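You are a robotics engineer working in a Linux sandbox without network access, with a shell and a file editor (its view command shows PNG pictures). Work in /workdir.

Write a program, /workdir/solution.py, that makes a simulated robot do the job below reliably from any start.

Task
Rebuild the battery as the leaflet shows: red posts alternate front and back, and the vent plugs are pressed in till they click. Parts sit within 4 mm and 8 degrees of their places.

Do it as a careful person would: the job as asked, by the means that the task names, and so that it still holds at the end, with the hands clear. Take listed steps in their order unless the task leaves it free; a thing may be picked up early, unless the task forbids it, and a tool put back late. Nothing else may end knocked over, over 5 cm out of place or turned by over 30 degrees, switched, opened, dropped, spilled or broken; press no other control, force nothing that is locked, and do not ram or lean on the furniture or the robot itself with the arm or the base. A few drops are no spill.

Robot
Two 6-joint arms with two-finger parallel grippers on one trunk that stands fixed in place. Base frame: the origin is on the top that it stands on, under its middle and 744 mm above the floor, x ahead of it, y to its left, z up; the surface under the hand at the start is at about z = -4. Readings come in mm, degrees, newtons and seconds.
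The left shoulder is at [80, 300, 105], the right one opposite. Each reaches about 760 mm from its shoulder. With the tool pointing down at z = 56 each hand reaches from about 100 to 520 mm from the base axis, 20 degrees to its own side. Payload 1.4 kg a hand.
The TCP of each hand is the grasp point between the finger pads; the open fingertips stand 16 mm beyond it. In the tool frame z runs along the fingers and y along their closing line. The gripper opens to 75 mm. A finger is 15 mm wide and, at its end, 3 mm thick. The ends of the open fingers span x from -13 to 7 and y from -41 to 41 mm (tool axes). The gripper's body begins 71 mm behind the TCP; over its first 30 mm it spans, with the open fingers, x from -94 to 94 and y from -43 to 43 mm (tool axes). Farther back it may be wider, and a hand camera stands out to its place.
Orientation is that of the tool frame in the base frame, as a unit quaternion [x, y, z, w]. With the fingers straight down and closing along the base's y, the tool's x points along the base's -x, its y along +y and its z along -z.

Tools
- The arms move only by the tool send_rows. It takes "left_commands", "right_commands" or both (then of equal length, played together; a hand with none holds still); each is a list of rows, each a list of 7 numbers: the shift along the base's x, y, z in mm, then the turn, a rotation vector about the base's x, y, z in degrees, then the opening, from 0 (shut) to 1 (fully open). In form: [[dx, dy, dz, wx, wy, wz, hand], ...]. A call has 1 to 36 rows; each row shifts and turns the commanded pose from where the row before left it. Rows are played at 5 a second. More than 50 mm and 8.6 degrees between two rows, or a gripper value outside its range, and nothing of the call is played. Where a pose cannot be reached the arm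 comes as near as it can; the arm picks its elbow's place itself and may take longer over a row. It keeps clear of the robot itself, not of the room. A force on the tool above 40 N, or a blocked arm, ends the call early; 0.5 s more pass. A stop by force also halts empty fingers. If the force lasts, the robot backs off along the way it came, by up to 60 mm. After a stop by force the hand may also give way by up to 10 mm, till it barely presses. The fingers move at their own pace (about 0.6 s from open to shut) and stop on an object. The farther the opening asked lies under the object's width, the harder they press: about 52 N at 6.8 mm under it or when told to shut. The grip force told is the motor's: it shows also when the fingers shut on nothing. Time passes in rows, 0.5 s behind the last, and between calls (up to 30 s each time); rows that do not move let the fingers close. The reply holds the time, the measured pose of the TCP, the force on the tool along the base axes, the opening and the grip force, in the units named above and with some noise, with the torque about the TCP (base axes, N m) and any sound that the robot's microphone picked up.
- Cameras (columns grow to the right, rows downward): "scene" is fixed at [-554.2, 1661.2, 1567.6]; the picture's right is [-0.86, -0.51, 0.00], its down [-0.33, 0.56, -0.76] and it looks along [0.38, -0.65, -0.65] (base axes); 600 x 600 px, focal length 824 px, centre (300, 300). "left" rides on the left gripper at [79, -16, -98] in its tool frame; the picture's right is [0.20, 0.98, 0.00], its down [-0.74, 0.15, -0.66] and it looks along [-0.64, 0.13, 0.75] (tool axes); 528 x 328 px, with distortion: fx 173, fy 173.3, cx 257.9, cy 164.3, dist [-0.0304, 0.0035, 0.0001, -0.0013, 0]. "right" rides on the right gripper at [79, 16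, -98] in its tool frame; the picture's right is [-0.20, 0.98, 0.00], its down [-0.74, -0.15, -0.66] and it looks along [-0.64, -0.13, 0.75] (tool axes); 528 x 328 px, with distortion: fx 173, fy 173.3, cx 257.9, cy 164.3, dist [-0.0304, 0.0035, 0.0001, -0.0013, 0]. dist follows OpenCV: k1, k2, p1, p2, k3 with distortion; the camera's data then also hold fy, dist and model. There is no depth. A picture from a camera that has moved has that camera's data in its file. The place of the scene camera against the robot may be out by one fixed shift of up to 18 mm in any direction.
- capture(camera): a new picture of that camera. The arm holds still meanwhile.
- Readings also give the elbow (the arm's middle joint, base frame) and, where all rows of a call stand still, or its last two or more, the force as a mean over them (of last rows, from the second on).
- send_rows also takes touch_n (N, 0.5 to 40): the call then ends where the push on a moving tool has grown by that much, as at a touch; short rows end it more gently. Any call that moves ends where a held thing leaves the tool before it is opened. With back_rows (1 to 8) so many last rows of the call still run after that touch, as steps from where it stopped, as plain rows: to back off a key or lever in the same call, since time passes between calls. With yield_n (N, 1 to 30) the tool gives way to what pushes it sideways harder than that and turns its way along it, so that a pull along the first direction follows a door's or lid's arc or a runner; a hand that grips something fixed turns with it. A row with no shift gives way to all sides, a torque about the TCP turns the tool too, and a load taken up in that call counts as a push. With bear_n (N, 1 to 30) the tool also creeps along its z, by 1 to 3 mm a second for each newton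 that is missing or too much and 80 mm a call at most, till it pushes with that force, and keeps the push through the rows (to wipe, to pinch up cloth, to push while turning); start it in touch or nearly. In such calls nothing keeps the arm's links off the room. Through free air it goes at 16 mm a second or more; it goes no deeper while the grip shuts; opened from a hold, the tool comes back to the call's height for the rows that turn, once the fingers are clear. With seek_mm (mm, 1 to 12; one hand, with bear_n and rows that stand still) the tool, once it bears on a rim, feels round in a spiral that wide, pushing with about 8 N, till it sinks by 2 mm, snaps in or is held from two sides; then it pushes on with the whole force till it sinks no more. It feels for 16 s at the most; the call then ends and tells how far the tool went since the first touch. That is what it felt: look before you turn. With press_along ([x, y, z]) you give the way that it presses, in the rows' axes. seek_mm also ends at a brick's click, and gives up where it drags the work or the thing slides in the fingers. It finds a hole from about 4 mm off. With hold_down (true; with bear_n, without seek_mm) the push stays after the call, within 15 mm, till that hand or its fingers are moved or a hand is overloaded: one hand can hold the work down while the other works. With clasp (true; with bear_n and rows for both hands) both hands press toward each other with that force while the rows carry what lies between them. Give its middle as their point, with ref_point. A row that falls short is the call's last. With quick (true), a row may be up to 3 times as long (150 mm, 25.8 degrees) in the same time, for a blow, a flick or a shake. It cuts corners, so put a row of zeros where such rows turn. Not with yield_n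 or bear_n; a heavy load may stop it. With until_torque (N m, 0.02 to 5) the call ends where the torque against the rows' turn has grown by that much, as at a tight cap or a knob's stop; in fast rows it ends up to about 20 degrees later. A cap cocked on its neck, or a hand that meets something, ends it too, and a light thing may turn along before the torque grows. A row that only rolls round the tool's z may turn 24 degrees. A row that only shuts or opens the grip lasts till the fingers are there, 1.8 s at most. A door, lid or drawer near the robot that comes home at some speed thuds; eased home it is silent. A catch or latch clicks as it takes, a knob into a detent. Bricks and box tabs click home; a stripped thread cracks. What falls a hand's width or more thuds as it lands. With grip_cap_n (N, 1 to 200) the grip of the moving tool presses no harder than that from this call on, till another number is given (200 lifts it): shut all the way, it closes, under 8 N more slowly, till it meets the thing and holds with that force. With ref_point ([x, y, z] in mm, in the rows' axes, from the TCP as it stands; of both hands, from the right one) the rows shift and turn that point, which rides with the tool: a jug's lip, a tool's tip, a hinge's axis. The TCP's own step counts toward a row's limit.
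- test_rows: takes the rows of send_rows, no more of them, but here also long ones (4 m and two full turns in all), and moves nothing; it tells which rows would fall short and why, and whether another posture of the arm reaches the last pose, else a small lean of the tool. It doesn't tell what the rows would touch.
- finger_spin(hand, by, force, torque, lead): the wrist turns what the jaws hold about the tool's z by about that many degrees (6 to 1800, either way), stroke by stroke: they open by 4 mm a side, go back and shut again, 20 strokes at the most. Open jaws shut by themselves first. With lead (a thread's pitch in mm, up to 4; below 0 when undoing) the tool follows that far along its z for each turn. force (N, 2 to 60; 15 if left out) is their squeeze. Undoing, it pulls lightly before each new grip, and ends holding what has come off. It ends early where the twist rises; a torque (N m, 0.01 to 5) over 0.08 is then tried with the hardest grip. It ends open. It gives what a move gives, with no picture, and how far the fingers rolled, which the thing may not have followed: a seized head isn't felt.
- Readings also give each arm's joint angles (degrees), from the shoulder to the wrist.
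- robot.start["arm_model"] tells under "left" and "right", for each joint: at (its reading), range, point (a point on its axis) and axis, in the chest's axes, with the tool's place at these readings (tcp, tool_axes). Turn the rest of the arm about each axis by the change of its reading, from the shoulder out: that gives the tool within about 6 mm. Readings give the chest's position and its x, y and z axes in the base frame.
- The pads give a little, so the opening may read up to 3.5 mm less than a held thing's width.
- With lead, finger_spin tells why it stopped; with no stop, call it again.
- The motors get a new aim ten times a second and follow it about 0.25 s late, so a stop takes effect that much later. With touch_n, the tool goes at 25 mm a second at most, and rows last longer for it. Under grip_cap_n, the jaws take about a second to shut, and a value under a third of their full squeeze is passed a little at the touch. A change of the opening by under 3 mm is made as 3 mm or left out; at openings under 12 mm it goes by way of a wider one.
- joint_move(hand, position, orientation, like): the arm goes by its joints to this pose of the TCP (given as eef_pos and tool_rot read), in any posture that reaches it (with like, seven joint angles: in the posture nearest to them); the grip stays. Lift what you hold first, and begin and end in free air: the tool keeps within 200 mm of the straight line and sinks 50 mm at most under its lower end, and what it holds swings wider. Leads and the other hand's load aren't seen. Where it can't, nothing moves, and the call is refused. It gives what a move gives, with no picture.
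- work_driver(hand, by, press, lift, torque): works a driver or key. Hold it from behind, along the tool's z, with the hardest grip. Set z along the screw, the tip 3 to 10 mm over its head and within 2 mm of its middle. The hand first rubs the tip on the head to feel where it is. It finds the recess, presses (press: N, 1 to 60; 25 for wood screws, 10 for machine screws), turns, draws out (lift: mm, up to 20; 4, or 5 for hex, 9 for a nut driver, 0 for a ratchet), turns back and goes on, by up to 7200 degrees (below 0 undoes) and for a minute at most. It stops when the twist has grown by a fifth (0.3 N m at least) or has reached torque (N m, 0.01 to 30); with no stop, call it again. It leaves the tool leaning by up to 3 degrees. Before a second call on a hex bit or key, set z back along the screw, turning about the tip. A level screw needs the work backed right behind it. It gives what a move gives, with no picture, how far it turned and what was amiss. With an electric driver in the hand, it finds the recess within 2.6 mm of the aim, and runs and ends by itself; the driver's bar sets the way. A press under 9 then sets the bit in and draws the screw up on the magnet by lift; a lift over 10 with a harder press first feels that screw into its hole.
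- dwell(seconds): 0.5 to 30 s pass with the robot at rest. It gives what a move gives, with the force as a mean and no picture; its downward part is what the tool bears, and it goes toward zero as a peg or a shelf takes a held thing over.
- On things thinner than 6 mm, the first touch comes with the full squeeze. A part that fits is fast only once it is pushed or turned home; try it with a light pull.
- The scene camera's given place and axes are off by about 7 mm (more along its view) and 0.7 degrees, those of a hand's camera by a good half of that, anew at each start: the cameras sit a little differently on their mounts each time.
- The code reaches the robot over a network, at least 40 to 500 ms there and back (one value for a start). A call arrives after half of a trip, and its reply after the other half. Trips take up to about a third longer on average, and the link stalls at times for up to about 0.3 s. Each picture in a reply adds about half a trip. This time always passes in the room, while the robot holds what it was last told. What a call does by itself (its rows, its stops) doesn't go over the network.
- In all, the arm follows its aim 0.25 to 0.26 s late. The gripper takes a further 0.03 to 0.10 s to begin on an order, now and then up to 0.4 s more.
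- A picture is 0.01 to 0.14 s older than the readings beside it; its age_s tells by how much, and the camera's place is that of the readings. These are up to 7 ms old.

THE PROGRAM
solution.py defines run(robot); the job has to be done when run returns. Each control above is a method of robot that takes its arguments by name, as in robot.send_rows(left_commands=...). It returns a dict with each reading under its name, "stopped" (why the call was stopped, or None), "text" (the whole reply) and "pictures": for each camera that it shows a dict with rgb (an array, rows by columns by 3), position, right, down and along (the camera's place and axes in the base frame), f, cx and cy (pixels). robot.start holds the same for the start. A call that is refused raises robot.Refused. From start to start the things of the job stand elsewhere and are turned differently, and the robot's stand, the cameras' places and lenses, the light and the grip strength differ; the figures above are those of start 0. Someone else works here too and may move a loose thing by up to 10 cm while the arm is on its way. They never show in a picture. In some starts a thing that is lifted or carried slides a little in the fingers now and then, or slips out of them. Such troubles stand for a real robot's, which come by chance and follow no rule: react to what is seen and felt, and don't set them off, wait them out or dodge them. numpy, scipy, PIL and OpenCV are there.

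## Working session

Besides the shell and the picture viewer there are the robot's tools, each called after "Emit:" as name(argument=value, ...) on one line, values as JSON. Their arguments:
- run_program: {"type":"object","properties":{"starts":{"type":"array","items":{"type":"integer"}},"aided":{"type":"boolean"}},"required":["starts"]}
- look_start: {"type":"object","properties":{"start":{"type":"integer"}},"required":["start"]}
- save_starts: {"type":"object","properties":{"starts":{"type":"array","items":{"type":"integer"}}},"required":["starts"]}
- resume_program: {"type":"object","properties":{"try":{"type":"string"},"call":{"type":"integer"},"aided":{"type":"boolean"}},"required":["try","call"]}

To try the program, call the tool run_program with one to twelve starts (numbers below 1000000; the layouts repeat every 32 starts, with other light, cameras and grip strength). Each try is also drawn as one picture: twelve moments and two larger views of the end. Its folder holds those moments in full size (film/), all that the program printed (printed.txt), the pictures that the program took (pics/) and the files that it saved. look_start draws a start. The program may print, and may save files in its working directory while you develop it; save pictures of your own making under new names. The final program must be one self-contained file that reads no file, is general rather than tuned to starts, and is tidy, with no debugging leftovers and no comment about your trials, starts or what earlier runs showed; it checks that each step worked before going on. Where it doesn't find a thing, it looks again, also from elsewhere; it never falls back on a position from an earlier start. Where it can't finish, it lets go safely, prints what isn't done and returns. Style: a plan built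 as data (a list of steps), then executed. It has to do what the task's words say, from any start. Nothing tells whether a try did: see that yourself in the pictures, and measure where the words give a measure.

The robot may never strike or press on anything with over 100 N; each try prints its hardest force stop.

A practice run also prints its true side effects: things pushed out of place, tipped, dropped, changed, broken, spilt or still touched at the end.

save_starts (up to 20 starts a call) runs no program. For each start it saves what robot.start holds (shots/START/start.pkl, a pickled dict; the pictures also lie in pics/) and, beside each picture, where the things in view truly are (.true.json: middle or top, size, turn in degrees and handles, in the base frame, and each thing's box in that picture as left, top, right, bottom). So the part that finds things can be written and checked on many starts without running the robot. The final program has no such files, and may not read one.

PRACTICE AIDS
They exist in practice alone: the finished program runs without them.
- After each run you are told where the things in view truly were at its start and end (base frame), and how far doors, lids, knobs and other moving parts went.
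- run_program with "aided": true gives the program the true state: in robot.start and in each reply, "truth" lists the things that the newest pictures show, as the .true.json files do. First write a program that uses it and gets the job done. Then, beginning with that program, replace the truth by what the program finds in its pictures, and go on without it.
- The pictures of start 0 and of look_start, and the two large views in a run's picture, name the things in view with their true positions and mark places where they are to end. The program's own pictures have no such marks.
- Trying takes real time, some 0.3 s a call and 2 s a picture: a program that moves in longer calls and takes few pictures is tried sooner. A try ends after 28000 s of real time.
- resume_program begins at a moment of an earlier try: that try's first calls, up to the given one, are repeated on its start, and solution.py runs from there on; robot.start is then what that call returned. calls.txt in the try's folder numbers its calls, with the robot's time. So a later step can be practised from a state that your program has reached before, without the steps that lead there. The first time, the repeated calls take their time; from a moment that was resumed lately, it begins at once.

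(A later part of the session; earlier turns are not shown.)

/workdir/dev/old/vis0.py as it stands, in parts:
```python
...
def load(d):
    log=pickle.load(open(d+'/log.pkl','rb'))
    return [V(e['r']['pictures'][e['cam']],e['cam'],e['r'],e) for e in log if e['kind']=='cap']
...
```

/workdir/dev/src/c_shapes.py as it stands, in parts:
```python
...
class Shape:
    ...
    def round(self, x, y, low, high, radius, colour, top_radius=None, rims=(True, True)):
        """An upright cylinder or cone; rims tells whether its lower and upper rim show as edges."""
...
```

```bash
cd /workdir; cat dev/src/d_arm.py; cat dev/src/i_steps.py
```

```text
# --------------------------------------------------------------------------------------------------
# The arms
# --------------------------------------------------------------------------------------------------

# Cross sections of a finger from its tip to its root: z, x of its back, x of its front, thickness.
FINGER = np.array([[14.0, -6.0, 6.5, 2.5], [-15.0, -35.0, 7.5, 7.0], [-39.0, -60.0, 7.5, 17.0],
                   [-54.0, -95.0, 7.5, 23.5], [-72.0, -95.0, 8.0, 23.5]])
# Balls that the robot keeps off its upper arm's axis: centre, radius, and the finger that each goes with.
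GRIPPER_BALLS = np.array([[-75, 0, -70, 93, 0], [85, -22, -112, 67, 0], [-42, 0, -151, 80, 0], [-20, 0, -80, 88, 0],
                          [-19, 0, -57, 94, 1], [-19, 0, -57, 94, -1]], float)
# The same for the robot's body; all but the last two are on both sides of the gripper.
BODY_BALLS = np.array([[-2, 9, 6, 9, 1], [-81, 50, -62, 17, 0], [-13, 41, -46, 25, 0], [-59, 0, -83, 39, 0],
                       [84, -17, -112, 17, 0], [32, 0, -121, 18, 0]], float)
LINK_RADIUS = 48.0
DEAD_BAND = np.array([0.35, 0.65, 0.55, 0.5, 0.45, 0.35])   # degrees by which friction holds a joint back
STIFFNESS = np.array([1.4, 1.8, 1.4, 0.17, 0.17, 0.17])     # N m for each degree that a joint lags


def gripper_shape(opening):
    """The gripper's body and fingers in tool axes, as far as they hide things."""
    shape = Shape(0.0)
    shape.wedge(np.array([(x, y, z) for x in (-95.0, 9.0) for y in (-50.0, 50.0) for z in (-67.0, -130.0)]))
    for side in (-1.0, 1.0):
        sections = [[(x, side * (opening / 2 + y), z) for x in (back, front) for y in (0.0, thickness)]
                    for z, back, front, thickness in FINGER]
        for near, far in zip(sections, sections[1:]):
            shape.wedge(np.array(near + far))
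    return shape


def link_balls(hand, joints):
    """Centres of balls of LINK_RADIUS that cover the arm from its shoulder to its wrist."""
    points, axes, _ = arm_chain(hand, joints)
    shoulder, elbow, knuckle, wrist = (points[..., k, None, :] for k in (1, 2, 3, 4))
    crook = elbow + 55.0 * unit(np.cross(knuckle - elbow, axes[..., 1, None, :]))
    shares = np.linspace(0.0, 1.0, 8)[:, None]
    return np.concatenate([shoulder + shares * (elbow - shoulder), crook + shares * (knuckle - crook),
                           (knuckle + wrist) / 2, wrist, wrist + 48.0 * axes[..., 4, None, :]], -2)


def fold_margin(hand, joints, opening):
    """Degrees by which the elbow may yet bend before the robot keeps the gripper off the upper arm."""
    margin, bent = np.full(joints.shape[:-1], 20.0), joints[..., 2] > 112.0
    points, _, tools = arm_chain(hand, joints[bent])
    balls = apply(tools, GRIPPER_BALLS[:, :3] * [1, SIDE[hand], 1]) - points[:, 1, None]
    apart = (np.broadcast_to(opening, bent.shape)[bent] / 2 - 12.0)[:, None] * GRIPPER_BALLS[:, 4]
    balls, along = balls + apart[..., None] * tools[:, None, :3, 1], unit(points[:, 2] - points[:, 1])[:, None]
    gaps = norm(balls - along * np.maximum(np.sum(balls * along, -1, keepdims=True), 0.0)) - GRIPPER_BALLS[:, 3]
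    margin[bent] = gaps.min(1) / 4.5
    return margin


def body_margin(hand, joints, opening):
    """Millimetres that the hand may yet go before the robot keeps it off the arms' feet and the pole between them."""
    balls = np.vstack([BODY_BALLS, BODY_BALLS[:-2] * [1, -1, 1, 1, -1]])
    centres = (balls[:, :3] + np.outer(balls[:, 4], [0.0, opening / 2, 0.0])) * [1, SIDE[hand], 1]
    x, y, z = np.concatenate([apply(forward(hand, joints), centres), link_balls(hand, joints)[:, 10:]], 1).T
    aside = np.abs(np.abs(y) - 300.0)
    foot = box_distance(np.abs(x - 66.0) - 25.0, aside - 104.0, z + 0.21 * aside - 80.0)
    socket, pole = box_distance(np.hypot(x, y) - 49.0, z - 50.0), np.hypot(0.93 * x + 0.35 * z - 32.0, y) - 20.0
    return (np.min([foot, socket, pole], 0).T - np.append(balls[:, 3], [37.0] * 9)).min(1)


class Mishap(Exception):
    """Something did not go as planned."""


class Arm:
    """One arm with its camera. Paths are lists of the joint readings wanted, one for each row."""

    def __init__(self, robot, hand):
        self.robot, self.hand = robot, hand
        self.calibration = Calibration(hand, robot.start)
        self.opening, self.load, self.held, self.bias = FULL_OPENING, 0.0, np.eye(4), np.zeros(6)
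        self.light, self.clicked, self.partner = np.log([110.0, 110.0, 110.0]), False, None
        self.note(robot.start)
        self.aim, self.command, self.adrift = self.joints, forward(hand, self.joints), False

    def note(self, reply):
        hand = self.hand
        told = pose(Rotation.from_quat(reply[hand + "_tool_rot"]).as_matrix(), reply[hand + "_eef_pos"])
        self.joints, self.width = inverse(hand, told), reply[hand + "_grip_width"]
        self.holding = self.opening == 0.0 and self.width > 4.0 and reply[hand + "_grip_force"] > 8.0
        heard = reply.get("text", "").partition("heard:")[2]
        self.clicked = (self.clicked or "snap" in heard or "click" in heard) and "pop" not in heard
        if interruption(reply):
            self.aim, self.command, self.adrift, self.bias = self.joints, told, True, np.zeros(6)

    def tool_at(self, joints):
        return self.calibration.true_tool(joints, self.load)

    @property
    def tool(self):
        return self.tool_at(self.joints)

    @property
    def target(self):
        return self.tool_at(self.aim)

    @property
    def miss(self):
        return difference(self.target, self.tool)

    def joints_for(self, tool):
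        return self.calibration.reading_for(tool, self.load)

    def eased(self, tools, opening, spare):
        """These poses (n x 4 x 4), tilted outward where the arm is stretched or the wrist at its stop,
        and shifted outward where the arm is folded too far, till so many degrees are to spare."""
        outward = unit((tools[:, :3, 3] - arm_base(self.hand)) * [1, 1, 0])
        for _ in range(20):
            joints = self.joints_for(tools)
            strained = np.minimum(joints[:, 2:3] - JOINT_LOW[2], JOINT_HIGH[3] - joints[:, 3:4]) < spare
            folded = fold_margin(self.hand, joints, opening)[:, None] < spare
            if not (strained | folded).any():
                break
            tools = nudged(tools, np.hstack([3.0 * outward * folded, 1.5 * np.cross(outward, UP) * strained]))
        return tools

    def near(self, tools):
        """Joint readings for a pose or several, eased as far as need be."""
        eased = self.eased(np.reshape(tools, (-1, 4, 4)), max(self.opening, self.width), 0.3)
        return self.joints_for(eased.reshape(tools.shape))

    def leaning(self, joints, newtons):
        """How far beyond these readings the soft joints must be sent to push the held part up so hard."""
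        points, axes, tool = arm_chain(self.hand, joints)
        return 0.001 * newtons * np.cross(axes, apply(tool, self.held[None, :3, 3]) - points)[..., 2] / STIFFNESS

    def commands_for(self, path):
        return forward(self.hand, np.clip(path + self.bias + self.leaning(path, 9.81 * self.load), *JOINT_STOPS))

    def rows_along(self, path):
        commands = self.commands_for(path)
        steps = difference(commands, np.concatenate([[self.command], commands[:-1]]))
        pieces = np.maximum(norm(steps[:, :3]) / 49.0, norm(steps[:, 3:]) / 8.4).astype(int) + 1
        self.aim, self.command = path[-1], commands[-1]
        return np.repeat(steps / pieces[:, None], pieces, 0)

    def play(self, path, **options):
        play_together({self: np.asarray(path)}, **options)

    def line(self, tool, stride):
        """The path straight to a pose, in steps of at most stride mm."""
        step = difference(tool, self.target)
        count = int(max(norm(step[:3]), 4.0 * norm(step[3:])) / stride) + 1
        return unbroken(self.aim, self.near(nudged(self.target, np.outer(np.arange(1, count + 1) / count, step))))

    def creep(self, tool, stride):
        """Goes straight to a pose while a tremor keeps the joints' friction from bending the way."""
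        path = self.line(tool, stride)
        sizes = np.append(np.ones(len(path)), [1.5, 1.3, 1.0, 0.7, 0.0])
        self.play(np.vstack([path, [path[-1]] * 5]) + tremor(sizes))

    def settle(self, tool, tolerance):
        """Comes to rest at a pose in free air: a fading tremor, and what is still missed goes into the bias."""
        path = self.line(tool, 25.0)
        for gain in (0.7, 0.5, 0.4):
            self.play(np.vstack([path, path[-1] + tremor([2.0, 1.7, 1.4, 1.1, 0.85, 0.6, 0.0])]))
            path, miss = path[-1:], self.miss
            trace('   settle', miss, self.aim - self.joints)  #DEV
            if max(norm(miss[:3] * [1, 1, 0.6]), 0.8 * norm(miss[3:])) < tolerance:
                break
            self.learn(gain)

    def learn(self, gain):
        """Adds a share of what is missed to the bias, which may shift the tool by 12 mm at the most."""
        bias = self.bias + gain * (self.aim - self.joints)
        effect = difference(*forward(self.hand, [self.aim + bias, self.aim]))
        self.bias = bias * 12.0 / max(norm(effect * [1, 1, 1, 3, 3, 3]), 12.0)

    def grip(self, opening):
        self.opening = opening
        self.play([self.aim] * 2)

    def press(self, newtons):
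        """Pushes the held part straight down, by degrees up to this force, and eases off at a click. Returns
        the force at hand: a tilted tool gives less, as the aim may lie only so far beyond where it is."""
        rest = self.aim
        lag = difference(*forward(self.hand, [rest + self.leaning(rest, 1.0), rest]))
        newtons = min(newtons, 95.0 / norm(lag[:3]), 18.5 / norm(lag[3:]))
        for force in np.linspace(0.0, newtons, round(newtons / 6.0) + 1)[1:]:
            self.play(rest + self.leaning(rest, -force) + tremor([1.0, 1.0, 0.0]))
            trace('   press', force, difference(self.tool, self.tool_at(rest)), self.robot.last[self.hand + '_wrist_force'], self.clicked)  #DEV
            if self.clicked:
                break
        self.play(np.linspace(self.aim, rest + self.leaning(rest, -3.0), 4)[1:])
        return newtons

    def regain_command(self):
        """After a stop the robot's own aim is unknown; a move to a full pose sets it anew."""
        if self.adrift:
            here = self.commands_for(self.joints)
            with suppress(self.robot.Refused):
                reply = self.robot.joint_move(hand=self.hand, position=here[:3, 3].tolist(),
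                                              orientation=Rotation.from_matrix(here[:3, :3]).as_quat().tolist())
                self.adrift, self.aim, self.command = False, self.joints, here
                self.take_reply(reply)

    def take_reply(self, reply):
        for arm in (self, self.partner):
            arm.note(reply)
        if interruption(reply):
            raise Mishap(interruption(reply))


def interruption(reply):
    """Why a call was cut short, if it was."""
    if "out of reach" in reply.get("text", ""):
        return "the arm fell short"
    return (reply.get("stopped") or "").split(";")[0]


def unbroken(start, path):
    """The path up to where it jumps."""
    path = np.vstack([start, path])
    path = path[np.logical_and.accumulate(np.abs(np.diff(path, axis=0, prepend=path[:1])).max(1) < 30.0)]
    return path[1:] if len(path) > 1 else path


def tremor(sizes):
    """Joint offsets that alternate from row to row, in units of the play that friction leaves."""
    return np.outer((-1.0) ** np.arange(len(sizes), 0, -1) * sizes, DEAD_BAND * [1, 1, -1, 1, 1, 1])


def play_together(paths, **options):
    """Takes the arms along their paths."""
    leader, steps = next(iter(paths)), {arm: arm.rows_along(path) for arm, path in paths.items()}
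    rows = {arm: np.zeros((max(map(len, steps.values())), 7)) for arm in paths}
    for arm, table in rows.items():
        table[:len(steps[arm]), :6], table[:, 6] = steps[arm], min(arm.opening / FULL_OPENING, 1.0)
    for first in range(0, len(table), 36):
        commands = {arm.hand + "_commands": table[first:first + 36].tolist() for arm, table in rows.items()}
        leader.take_reply(leader.robot.send_rows(**commands, **options))


def joint_line(start, end, stride=40.0):
    """Joint readings from start (left out) to end, in steps of at most stride mm at the tool."""
    shares = np.linspace(0.0, 1.0, 41)
    tools = forward("left", start + shares[:, None] * (end - start))
    steps = difference(tools[1:], tools[:-1])
    way = np.cumsum(np.append(0.0, np.maximum(norm(steps[:, :3]), 5.8 * norm(steps[:, 3:])) + 1e-6))
    marks = np.linspace(0.0, way[-1], int(way[-1] / stride) + 2)[1:]
    return start + np.interp(marks, way, shares)[:, None] * (end - start)


def mask_robot(view, tool, opening, balls):
    """Marks the pixels of the view that its own gripper, or an arm's balls, may cover."""
    height, width = view.clear.shape
    rays = view.rays(np.mgrid[1.5:width:4, 1.5:height:4].T.reshape(-1, 2))
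    centres = balls - view.pose[:3, 3]
    covered = (rays @ centres.T > np.sqrt(np.maximum(norm(centres) ** 2 - LINK_RADIUS ** 2, 1.0))).any(1)
    covered = cv2.resize(covered.reshape(-1, len(range(2, width, 4))).astype(np.uint8), (width, height))
    for corners in gripper_shape(opening).hulls:
        cv2.fillConvexPoly(covered, cv2.convexHull(np.round(view.project(apply(tool, corners))).astype(np.int32)), 1)
    view.clear = 1 - cv2.dilate(covered, np.ones((5, 5)))


# --------------------------------------------------------------------------------------------------
# The plan
# --------------------------------------------------------------------------------------------------


@dataclass(eq=False)
class Step:
    """One part to fit: its seat in the case's axes, how deep it enters there, and whether it must click."""
    name: str
    shape: Shape
    seat: np.ndarray
    entry: float
    clicks: bool = False


def build_plan():
    """The leaflet's steps. Cell 1 is at the plus end and has its red post in front."""
    plan = [Step(f"plate pack of cell {k + 1}", PACK, pose(turn(2, 180.0 * (k + 1)), (x, 0.0, -PACK_DEPTH)), 85.0)
            for k, x in enumerate(CELLS)]
    plan.append(Step("lid", LID, shift(z=8.0), 26.0))
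    plan += [Step(f"link of cells {k + 1} and {k + 2}", LINK, shift(x + PITCH / 2, POST_OFFSET * (-1) ** k, 15.5), 15.5)
             for k, x in enumerate(CELLS[:-1])]
    plan += [Step(f"vent plug of cell {k + 1}", PLUG, shift(x, 0.0, 22.0), 9.2, True) for k, x in enumerate(CELLS)]
    plan.append(Step("plus terminal cover", COVER, shift(CELLS[0], -POST_OFFSET, 20.5), 15.5))
    return plan
```

```bash
cd /workdir; python3 - <<'E'
import json,glob,re
import numpy as np
calls={int(l.split()[0]):l.split()[1:] for l in open('runs/039_start1032/calls.txt')}
for f in sorted(glob.glob('runs/039_start1032/pics/*.json')):
    n=int(f.split('/')[-1][:3])
    if 255<n<440 and 'right' in f:
        d=json.load(open(f))
        print(f.split('/')[-1],calls.get(n),np.round(d['position']),np.round(d['along'],2))
E
```

```text
298_right.json ['510.2', 's', 'send_rows'] [ 156. -120.  178.] [ 0.14  0.81 -0.56]
303_right.json ['518.1', 's', 'send_rows'] [ 155. -114.  169.] [ 0.14  0.82 -0.55]
308_right.json ['528.3', 's', 'send_rows'] [212. -76. 243.] [ 0.8   0.12 -0.59]
315_right.json ['540.9', 's', 'capture'] [210. -72. 238.] [ 0.8   0.12 -0.59]
317_right.json ['545.4', 's', 'send_rows'] [ 383. -249.  151.] [ 0.82  0.06 -0.56]
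324_right.json ['560.0', 's', 'send_rows'] [ 387. -249.  142.] [ 0.82  0.07 -0.57]
328_right.json ['569.0', 's', 'send_rows'] [188.  -4. 228.] [ 0.79  0.11 -0.6 ]
334_right.json ['579.9', 's', 'send_rows'] [188.  -0. 228.] [ 0.8   0.11 -0.59]
337_right.json ['586.3', 's', 'send_rows'] [  49. -173.  135.] [ 0.78  0.   -0.62]
344_right.json ['600.7', 's', 'send_rows'] [197.  60. 218.] [ 0.78  0.12 -0.61]
351_right.json ['612.9', 's', 'capture'] [194.  62. 231.] [ 0.81  0.12 -0.57]
354_right.json ['619.8', 's', 'send_rows'] [ 243. -422.  132.] [ 0.81  0.02 -0.58]
362_right.json ['633.8', 's', 'capture'] [157.  22. 221.] [ 0.78  0.12 -0.61]
370_right.json ['645.6', 's', 'capture'] [159.  25. 233.] [ 0.78  0.11 -0.61]
372_right.json ['652.5', 's', 'capture'] [ 391. -375.  132.] [ 0.87 -0.11 -0.49]
382_right.json ['662.5', 's', 'capture'] [214.   5. 217.] [ 0.79  0.11 -0.6 ]
390_right.json ['686.7', 's', 'send_rows'] [206.   4. 221.] [ 0.85  0.12 -0.52]
392_right.json ['690.9', 's', 'send_rows'] [ 121. -238.  124.] [ 0.32 -0.76 -0.57]
404_right.json ['714.4', 's', 'send_rows'] [ 295. -234.  426.] [ 0.01 -0.21 -0.98]
408_right.json ['724.1', 's', 'send_rows'] [ 226. -672.  443.] [-0.18 -0.1  -0.98]
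410_right.json ['727.7', 's', 'send_rows'] [ 360. -578.  445.] [-0.12 -0.18 -0.98]
412_right.json ['731.8', 's', 'send_rows'] [ 317. -141.  322.] [ 0.42 -0.58 -0.7 ]
414_right.json ['734.1', 's', 'capture'] [ 389. -107.  433.] [-0.01  0.43 -0.9 ]
416_right.json ['737.8', 's', 'send_rows'] [ 438. -247.  433.] [ 0.16  0.4  -0.9 ]
418_right.json ['740.3', 's', 'send_rows'] [ 430. -401.  436.] [ 0.32  0.3  -0.9 ]
420_right.json ['745.2', 's', 'capture'] [ 361. -539.  437.] [ 0.4   0.15 -0.9 ]
422_right.json ['750.0', 's', 'send_rows'] [ 245. -640.  433.] [ 0.42 -0.01 -0.91]
424_right.json ['753.5', 's', 'send_rows'] [  98. -684.  430.] [ 0.39 -0.17 -0.91]
426_right.json ['758.1', 's', 'send_rows'] [ 277. -249.  416.] [-0.03  0.41 -0.91]
429_right.json ['763.0', 's', 'send_rows'] [ 242. -168.  417.] [-0.18  0.37 -0.91]
432_right.json ['770.7', 's', 'send_rows'] [ 354. -113.   80.] [ 0.8   0.6  -0.07]
```

```bash
cd /workdir; sed -n 368,470p runs/039_start1032/calls.txt | paste - - - -; ls runs/039_start1032/pics | awk -F_ '$1>=368 && $1<=470' | grep png | tr '\n' ' '; cat dev/x8.py; cat dev/x6.py; cat dev/harness.py | head -120
```

```text
368 641.4 s capture	369 645.5 s send_rows	370 645.6 s capture	371 652.4 s send_rows
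372 652.5 s capture	373 654.4 s send_rows	374 654.5 s capture	375 656.4 s send_rows
376 656.5 s capture	377 658.5 s send_rows	378 658.6 s capture	379 660.5 s send_rows
380 660.6 s capture	381 662.4 s send_rows	382 662.5 s capture	383 666.8 s send_rows
384 666.9 s capture	385 668.6 s send_rows	386 668.7 s capture	387 678.7 s send_rows
388 684.3 s send_rows	389 684.4 s capture	390 686.7 s send_rows	391 689.1 s send_rows
392 690.9 s send_rows	393 692.1 s send_rows	394 693.8 s send_rows	395 697.4 s send_rows
396 699.6 s send_rows	397 701.8 s send_rows	398 701.9 s capture	399 704.3 s send_rows
400 706.5 s send_rows	401 708.7 s send_rows	402 711.9 s send_rows	403 713.1 s send_rows
404 714.4 s send_rows	405 714.5 s capture	406 721.5 s send_rows	407 721.6 s capture
408 724.1 s send_rows	409 726.5 s send_rows	410 727.7 s send_rows	411 729.4 s send_rows
412 731.8 s send_rows	413 734.0 s send_rows	414 734.1 s capture	415 735.4 s send_rows
416 737.8 s send_rows	417 739.0 s send_rows	418 740.3 s send_rows	419 745.1 s send_rows
420 745.2 s capture	421 747.6 s send_rows	422 750.0 s send_rows	423 751.8 s send_rows
424 753.5 s send_rows	425 755.2 s send_rows	426 758.1 s send_rows	427 760.3 s send_rows
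428 760.4 s capture	429 763.0 s send_rows	430 765.3 s send_rows	431 767.5 s send_rows
432 770.7 s send_rows	433 772.3 s send_rows	434 773.5 s send_rows	435 773.7 s capture
436 778.3 s send_rows	437 778.4 s capture	438 780.7 s send_rows	439 782.9 s send_rows
440 785.3 s send_rows	441 786.5 s send_rows	442 788.2 s send_rows	443 794.4 s send_rows
444 796.6 s send_rows	445 798.8 s send_rows	446 798.9 s capture	447 801.2 s send_rows
448 803.5 s send_rows	449 805.9 s send_rows	450 808.7 s send_rows	451 809.7 s send_rows
452 810.9 s send_rows	453 817.7 s send_rows	454 817.8 s capture	455 820.3 s send_rows
456 822.5 s send_rows	457 824.9 s send_rows	458 826.2 s send_rows	459 827.8 s send_rows
460 831.2 s send_rows	461 833.4 s send_rows	462 833.5 s capture	463 835.9 s send_rows
464 838.7 s send_rows	465 840.9 s send_rows	466 841.0 s capture	467 843.3 s send_rows
468 845.6 s send_rows	469 847.9 s send_rows	470 850.7 s send_rows	
370_right.png 372_right.png 382_right.png 390_right.png 392_right.png 404_right.png 406_left.png 408_right.png 410_right.png 412_right.png 414_right.png 416_right.png 418_right.png 420_right.png 422_right.png 424_right.png 426_right.png 429_right.png 432_right.png 441_right.png 449_right.png 451_right.png 458_right.png 465_right.png LIMIT=600
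FROM,CALL='030_start39',433
def run(robot):
    d='/workdir/runs/'+FROM; now=robot.start; robot=Logged(robot); first=pickle.load(open(d+'/log.pkl','rb'))[2]
    for h in SIDE: first['pictures'][h]['rgb']=cv2.imread(d+'/pics/000_%s.png'%h)[...,::-1].copy()
    robot.start=first; bench=Bench(robot); f=open(d+'/state.pkl','rb')
    while True:
        st=pickle.load(f)
        if st[0]>=CALL: break
    Ps,err,GT[0]=pickle.load(open(d+'/cal.pkl','rb'))
    for a in bench.arms:
        a.calibration.errors=st[2][a.hand]; a.note(now); a.opening=a.width; a.aim=a.joints; a.adrift=True
    bench.things+=[Thing(BYNAME[x[0]],x[1],x[2]) for x in st[3]]; fx=[t for t,x in zip(bench.things,st[3]) if x[4]]
    bench.fixed=sorted(fx,key=lambda t:[CASE,PACK,LID,LINK,PLUG,COVER].index(t.shape)); bench.world=World(bench.things,np.load(d+'/H.npy'))
    for k,P in enumerate(Ps):
        a=bench.arms[k%2]; v=View(a.hand,first['pictures'][a.hand],a.calibration,0.); v.pose=P; bench.mask(v,a,[b.joints for b in bench.arms]); bench.stations[a,k//2]=v
    plan=build_plan()[len(fx)-1:][:STEPS]
    try:
        while plan and carry_out(bench, plan[0]): trace('DONE',plan.pop(0).name); dump(bench)
        withdraw(bench)
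    except BaseException: trace(traceback.format_exc())
STEPS=1
LIMIT=1500
def keep(bench,s):
    import json
    tr=list(bench.robot.start['truth'])+SEEN; G=np.eye(4)
    for lim in (60,25,8):
        A=[];B=[]
        for t in bench.things[1:]:
            c=[np.array(x['centre']) for x in tr if NAME[t.shape] in x['name'] and 'blue' not in x['name']]; p=apply(G,[t.place])[0]
            if c and min(norm(x-p) for x in c)<lim: A.append(t.place); B.append(min(c,key=lambda x:norm(x-p)))
        A=np.array(A);B=np.array(B); a,b=(A-A.mean(0))*[1,1,0],(B-B.mean(0))*[1,1,0]; R=turn(2,np.degrees(np.arctan2(np.cross(a,b)[:,2].sum(),(a*b).sum()))); G=pose(R,B.mean(0)-R@A.mean(0))
    GT[0]=G; trace('SURVEY',len(bench.things),'matched',len(A),'rms',np.sqrt(((apply(G,A)-B)**2).mean(0)),'cpu %.0f'%time.process_time(),'low',[(NAME[t.shape],round(t.score,2)) for t in bench.things if t.score<.58])
    pickle.dump(([v.pose for v in bench.stations.values()],{a.hand:a.calibration.errors for a in bench.arms},G),open('cal.pkl','wb'))
    pickle.dump([(NAME[t.shape],t.pose,t.score) for t in bench.things],open('things.pkl','wb')); np.save('H.npy',bench.world.heights)
SEEN=[]
def run(robot):
    s=int(re.search(r'start(\d+)',os.getcwd()).group(1)); robot=Logged(robot); bench=Bench(robot); plan=build_plan()
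    put=robot.put; robot.put=lambda n,kw,r:(put(n,kw,r),SEEN.extend((r.get('truth') or []) if GT[0] is None else []))
    try:
        bench.survey(); keep(bench,s)
        while plan and carry_out(bench, plan[0]): trace('DONE',plan.pop(0).name); dump(bench)
        withdraw(bench)
    except BaseException: trace(traceback.format_exc())
    dump(bench); print('left',len(plan),'cpu %.0f'%time.process_time(),'MB',resource.getrusage(0).ru_maxrss//1024)


import pickle, time, os, sys, re, traceback, resource
np.set_printoptions(precision=1, suppress=True, linewidth=220, floatmode='fixed')
NAME={PACK:'pack',LID:'lid',LINK:'link',PLUG:'plug',COVER:'cover',CASE:'case'}; BYNAME={v:k for k,v in NAME.items()}
LOG=[None]; GT=[None]; PAIRS=[]
def trace(*a):
    L=LOG[0]
    with open('trace.txt','a') as f: print('%d/%d t%.0f'%(L.n,L.pics,L.clock),*[('%.2f'%x if isinstance(x,float) else x) for x in a],file=f)
def miss(t):
    """truth minus belief"""
    G=np.eye(4) if GT[0] is None else GT[0]
    c=[(norm(d),d,x) for x in LOG[0].truth if NAME[t.shape] in x['name'] and 'blue' not in x['name'] for d in [apply(inv(G),[x['centre']])[0]-t.place]]
    if not c: return ''
    _,d,x=min(c,key=lambda e:e[0]); return 'T%s t%d/%d'%(d,x['tilt'],angle_between(t.pose[:3,2],UP)) if _<60 else ''
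class Logged:
    def __init__(s, robot):
        s.r=robot; s.start=robot.start; s.Refused=robot.Refused; s.f=open('log.pkl','wb'); s.n=0; s.pics=0; s.put('start',{},robot.start); s.clock=0; LOG[0]=s; s.truth=[]
    def put(s,name,kw,r):
        r=dict(r); r['pictures']={c:{k:v for k,v in p.items() if k!='rgb'} for c,p in r.get('pictures',{}).items()}
        pickle.dump((name,kw,r),s.f); s.f.flush()
    def __getattr__(s,name):
        def call(**kw):
            if s.n>LIMIT: raise KeyboardInterrupt
            r=getattr(s.r,name)(**kw); s.n+=1; s.pics+=name=='capture'; s.put(name,kw,r); s.clock=r.get('clock',s.clock); s.truth=r.get('truth') or s.truth
            if name!='capture': s.last=r
            for line in r.get('text','').splitlines():
                if any(w in line.lower() for w in ('sound','heard','click','thud','short','microph')): trace('TEXT',line[:160])
            return r
        return call
def snap(tag,view,things):
    L=LOG[0]
    with open('snaps.pkl','ab') as f: pickle.dump((tag,L.pics,view.pose,view.focal,view.centre,view.distortion,np.packbits(view.clear),[(NAME[t.shape],t.pose,t.score) for t in things]),f)
def dump(bench):
    with open('state.pkl','ab') as f: pickle.dump((LOG[0].n,LOG[0].pics,{a.hand:a.calibration.errors for a in bench.arms},[(NAME[t.shape],t.pose,t.score,t.failures,t in bench.fixed) for t in bench.things]),f)
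    np.save('H1.npy',bench.world.heights.astype(np.float16))
def cached(bench):
    s=int(re.search(r'start(\d+)',os.getcwd()).group(1)); d=os.path.dirname(sorted(__import__('glob').glob('/workdir/runs/*_start%d/things.pkl'%s))[-1])
    Ps,err,GT[0]=pickle.load(open(d+'/cal.pkl','rb'))
    for a in bench.arms: a.calibration.errors=err[a.hand]
    th=[Thing(BYNAME[n],p,sc) for n,p,sc in pickle.load(open(d+'/things.pkl','rb')) if sc>.5 or n=='case']
    for t in th: t.pose=settled(t)
    bench.things+=th; bench.fixed=th[:1]; bench.world=World(bench.things,np.load(d+'/H.npy'))
    for k,P in enumerate(Ps):
        a=bench.arms[k%2]; v=View(a.hand,bench.robot.start['pictures'][a.hand],a.calibration,0.); v.pose=P; bench.mask(v,a,[b.joints for b in bench.arms]); bench.stations[a,k//2]=v
    play_together({a:joint_line(a.aim,swung_out(a,PARKED,16.)) for a in bench.arms}); return s
```

```bash
cd /workdir; grep -n -B3 -A2 joint_move runs/039_start1032/calls.txt; python3 - <<'E'
import json,glob,re
import numpy as np
calls=[l.split() for l in open('runs/039_start1032/calls.txt')]
caps=[c for c in calls if c[-1]=='capture']
fs=sorted(glob.glob('runs/039_start1032/pics/*.json'))[3:]
print(len(caps),len(fs))
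for c,f in zip(caps,fs):
    if 320<int(c[0])<440:
        d=json.load(open(f))
        print(c[:2],f.split('/')[-1],np.round(d['position']),np.round(d['along'],2))
E
```

```text
167-167 257.6 s send_rows
168-168 258.8 s send_rows
169-169 260.4 s send_rows
170:170 261.3 s joint_move
171-171 262.9 s send_rows
172:172 263.7 s joint_move
173-173 265.0 s send_rows
174-174 268.9 s send_rows
175:175 269.8 s joint_move
176-176 270.9 s send_rows
177-177 275.1 s send_rows
--
353-353 617.4 s send_rows
354-354 619.8 s send_rows
355-355 621.0 s send_rows
356:356 621.8 s joint_move
357-357 623.0 s send_rows
358:358 623.8 s joint_move
359-359 624.9 s send_rows
360-360 628.3 s send_rows
174 174
['323', '557.6'] 362_right.json [157.  22. 221.] [ 0.78  0.12 -0.61]
['330', '570.4'] 370_right.json [159.  25. 233.] [ 0.78  0.11 -0.61]
['332', '575.1'] 372_right.json [ 391. -375.  132.] [ 0.87 -0.11 -0.49]
['342', '596.0'] 382_right.json [214.   5. 217.] [ 0.79  0.11 -0.6 ]
['349', '608.5'] 390_right.json [206.   4. 221.] [ 0.85  0.12 -0.52]
['351', '612.9'] 392_right.json [ 121. -238.  124.] [ 0.32 -0.76 -0.57]
['362', '633.8'] 404_right.json [ 295. -234.  426.] [ 0.01 -0.21 -0.98]
['364', '637.4'] 406_left.json [245. 170. 417.] [-0.18 -0.37 -0.91]
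['366', '639.4'] 408_right.json [ 226. -672.  443.] [-0.18 -0.1  -0.98]
['368', '641.4'] 410_right.json [ 360. -578.  445.] [-0.12 -0.18 -0.98]
['370', '645.6'] 412_right.json [ 317. -141.  322.] [ 0.42 -0.58 -0.7 ]
['372', '652.5'] 414_right.json [ 389. -107.  433.] [-0.01  0.43 -0.9 ]
['374', '654.5'] 416_right.json [ 438. -247.  433.] [ 0.16  0.4  -0.9 ]
['376', '656.5'] 418_right.json [ 430. -401.  436.] [ 0.32  0.3  -0.9 ]
['378', '658.6'] 420_right.json [ 361. -539.  437.] [ 0.4   0.15 -0.9 ]
['380', '660.6'] 422_right.json [ 245. -640.  433.] [ 0.42 -0.01 -0.91]
['382', '662.5'] 424_right.json [  98. -684.  430.] [ 0.39 -0.17 -0.91]
['384', '666.9'] 426_right.json [ 277. -249.  416.] [-0.03  0.41 -0.91]
['386', '668.7'] 429_right.json [ 242. -168.  417.] [-0.18  0.37 -0.91]
['389', '684.4'] 432_right.json [ 354. -113.   80.] [ 0.8   0.6  -0.07]
['398', '701.9'] 441_right.json [ 260. -177.  162.] [ 0.12  0.99 -0.1 ]
['405', '714.5'] 449_right.json [ 260. -176.  164.] [ 0.12  0.99 -0.09]
['407', '721.6'] 451_right.json [ 153. -339.  163.] [ 0.12 -0.3  -0.95]
['414', '734.1'] 458_right.json [ 194. -113.  163.] [-0.01 -0.33 -0.94]
['420', '745.2'] 465_right.json [  82. -161.  132.] [ 0.75  0.31 -0.59]
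['428', '760.4'] 473_right.json [229. -54. 216.] [ 0.79  0.1  -0.6 ]
['435', '773.7'] 480_right.json [223. -52. 220.] [ 0.83  0.1  -0.54]
['437', '778.4'] 482_right.json [ 392. -160.  161.] [ 0.19  0.59 -0.78]
```

```bash
cd /workdir; python3 - <<'E'
import cv2,numpy as np
d='runs/039_start1032/pics/'
ims=[cv2.resize(cv2.imread(d+n),None,fx=1.5,fy=1.5,interpolation=cv2.INTER_CUBIC) for n in ('392_right.png','404_right.png','451_right.png','458_right.png')]
cv2.imwrite('/tmp/m.png',np.vstack([np.hstack(ims[:2]),np.hstack(ims[2:])]))
E
cat > solution.py <<'E'
def run(robot):
    print(robot.start.get('text'))
    for t in robot.start.get('truth') or []:
        if 'link' in t['name']: print(t)
E
```

```text
(no output)
```

View /tmp/m.png

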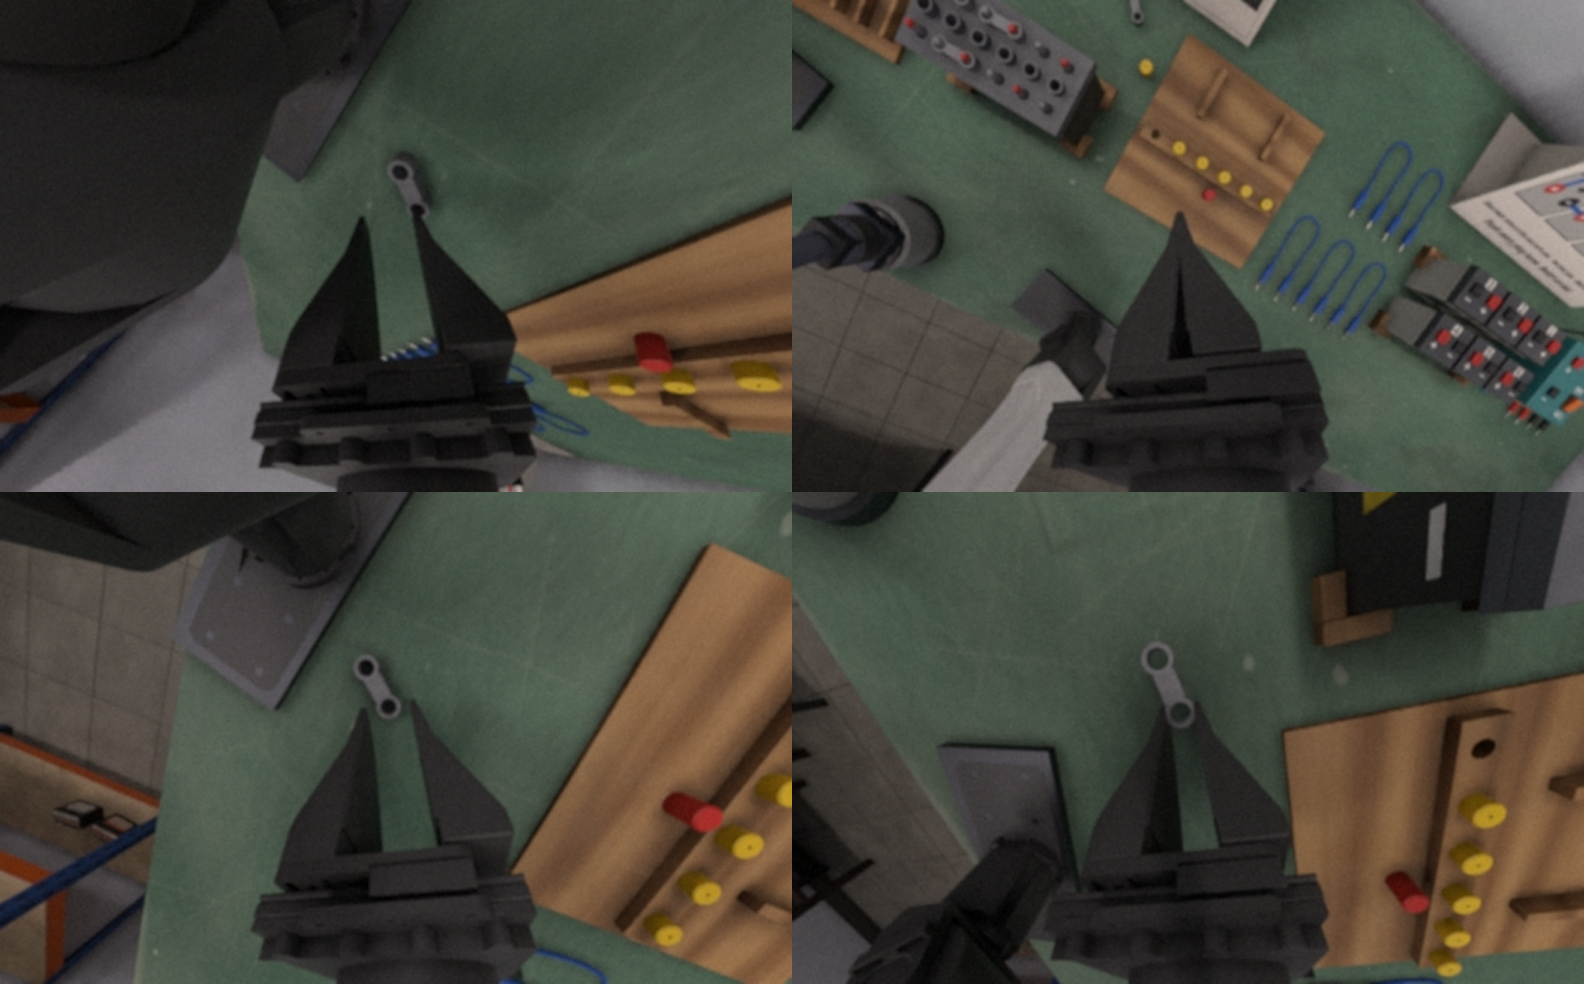

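Emit:
resume_program(try="039_start1032", call=355, aided=true)

```text
start 1032: the program ran to its end; ended at 621 s after 0 calls; force stops 1, the hardest at 66 N; side effects: none; picture: runs/040_start1032/film.png
truly, at the start (base frame, mm): lead plate pack middle [401.0, 22.0, 46.0], turned -39.0 degrees; lead plate pack middle [115.0, 38.0, 46.0], turned 114.0 degrees; lead plate pack middle [354.0, 121.0, 46.0], turned 170.0 degrees; lead plate pack middle [470.0, 395.0, 46.0], turned 121.0 degrees; lead plate pack middle [105.0, 148.0, 46.0], turned -87.0 degrees; lead plate pack middle [223.0, -95.0, 46.0], turned -11.0 degrees; battery lid middle [488.0, -244.0, 17.0], turned -75.0 degrees; lead link middle [161.0, -340.0, -3.0], turned -26.0 degrees; lead link middle [500.0, -382.0, 1.0], turned 91.0 degrees; lead link middle [475.0, -30.0, -3.0], turned 58.0 degrees; lead link middle [160.0, -190.0, -3.0], turned 96.0 degrees; lead link middle [346.0, -412.0, 3.0], turned 104.0 degrees; plus terminal cover middle [368.0, -290.0, 8.0], turned 95.0 degrees; vent plug middle [427.0, -99.0, 2.0], turned 2.0 degrees; vent plug middle [382.0, -210.0, 10.0], turned 105.0 degrees; vent plug middle [392.0, -248.0, 10.0], turned 105.0 degrees
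truly, at the end (base frame, mm): lead plate pack middle [294.0, 10.0, 52.0], turned -76.0 degrees; lead plate pack middle [281.0, 67.0, 52.0], turned -76.0 degrees; lead plate pack middle [301.0, -18.0, 52.0], turned 104.0 degrees; lead plate pack middle [315.0, -75.0, 52.0], turned 104.0 degrees; battery lid middle [298.0, -4.0, 89.0], turned -76.0 degrees; lead link middle [152.0, -351.0, -3.0], turned -24.0 degrees; lead link middle [475.0, -30.0, -3.0], turned 58.0 degrees; plus terminal cover middle [368.0, -290.0, 8.0], turned 95.0 degrees; vent plug middle [427.0, -99.0, 2.0], turned 2.0 degrees; vent plug middle [382.0, -210.0, 10.0], turned 105.0 degrees; vent plug middle [392.0, -248.0, 10.0], turned 105.0 degrees; vent plug middle [402.0, -287.0, 10.0], turned 105.0 degrees; vent plug middle [412.0, -326.0, 10.0], turned 105.0 degrees; vent plug middle [422.0, -365.0, 10.0], turned 105.0 degrees; hood thumb nut middle [205.0, 576.0, 98.0], turned -75.0 degrees; charger hood middle [147.0, 633.0, 67.0], turned -75.0 degrees
clock: 621.0
left_eef_pos: [136.5, 582.5, 230.9]
left_tool_rot: [-0.596, 0.785, 0.103, 0.137]
left_wrist_force: [-0.2, -0.6, 0.1]
left_mean force: [0.84, 2.88, 2.84]
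left_wrist_torque: [-0.01, 0.0, 0.01]
left_grip_width: 38.7
left_grip_force: 0.0
left_joint angles: [-74.9, 0.6, 0.0, 79.1, 80.6, 89.7, -0.5]
left_elbow: [66.1, 322.0, 368.9]
right_eef_pos: [149.2, -328.5, 16.9]
right_tool_rot: [0.367, 0.911, -0.19, 0.003]
right_wrist_force: [0.4, 0.4, 1.4]
right_mean force: [4.27, 2.03, 7.25]
right_wrist_torque: [-0.01, 0.09, -0.01]
right_grip_width: 0.0
right_grip_force: 45.3
right_joint angles: [-0.1, -21.7, 0.0, 148.7, 61.2, 110.4, 45.3]
right_elbow: [-18.1, -300.1, 349.9]
right joints allow a turn about the tool's z of: [10.0, -10.0]
chest position: [-0.0, 0.0, 105.1]
chest axes: [[1.0, 0.0, 0.0], [0.0, 1.0, 0.0], [0.0, 0.0, 1.0]]
stops so far: 1, the hardest at 66 N
stopped in row 1 (right hand): the force on the tool passed its limit at 66 N (the readings are from after the stop); the commanded pose is now the measured one
{'name': 'lead link', 'centre': [152.0, -351.0, -3.0], 'size': [45.0, 16.0, 11.0], 'yaw': -24.0, 'tilt': 0, 'foot_top_z': [-9.0, 2.0]}
{'name': 'lead link', 'centre': [322.0, 2.0, 97.0], 'size': [45.0, 16.0, 11.0], 'yaw': 106.0, 'tilt': 0, 'foot_top_z': [91.0, 102.0]}
{'name': 'lead link', 'centre': [475.0, -30.0, -3.0], 'size': [45.0, 16.0, 11.0], 'yaw': 58.0, 'tilt': 0, 'foot_top_z': [-9.0, 2.0]}
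{'name': 'lead link', 'centre': [308.0, 58.0, 97.0], 'size': [45.0, 16.0, 11.0], 'yaw': 104.0, 'tilt': 0, 'foot_top_z': [91.0, 102.0]}
{'name': 'lead link', 'centre': [266.0, 17.0, 97.0], 'size': [45.0, 16.0, 11.0], 'yaw': 105.0, 'tilt': 0, 'foot_top_z': [91.0, 102.0]}
```

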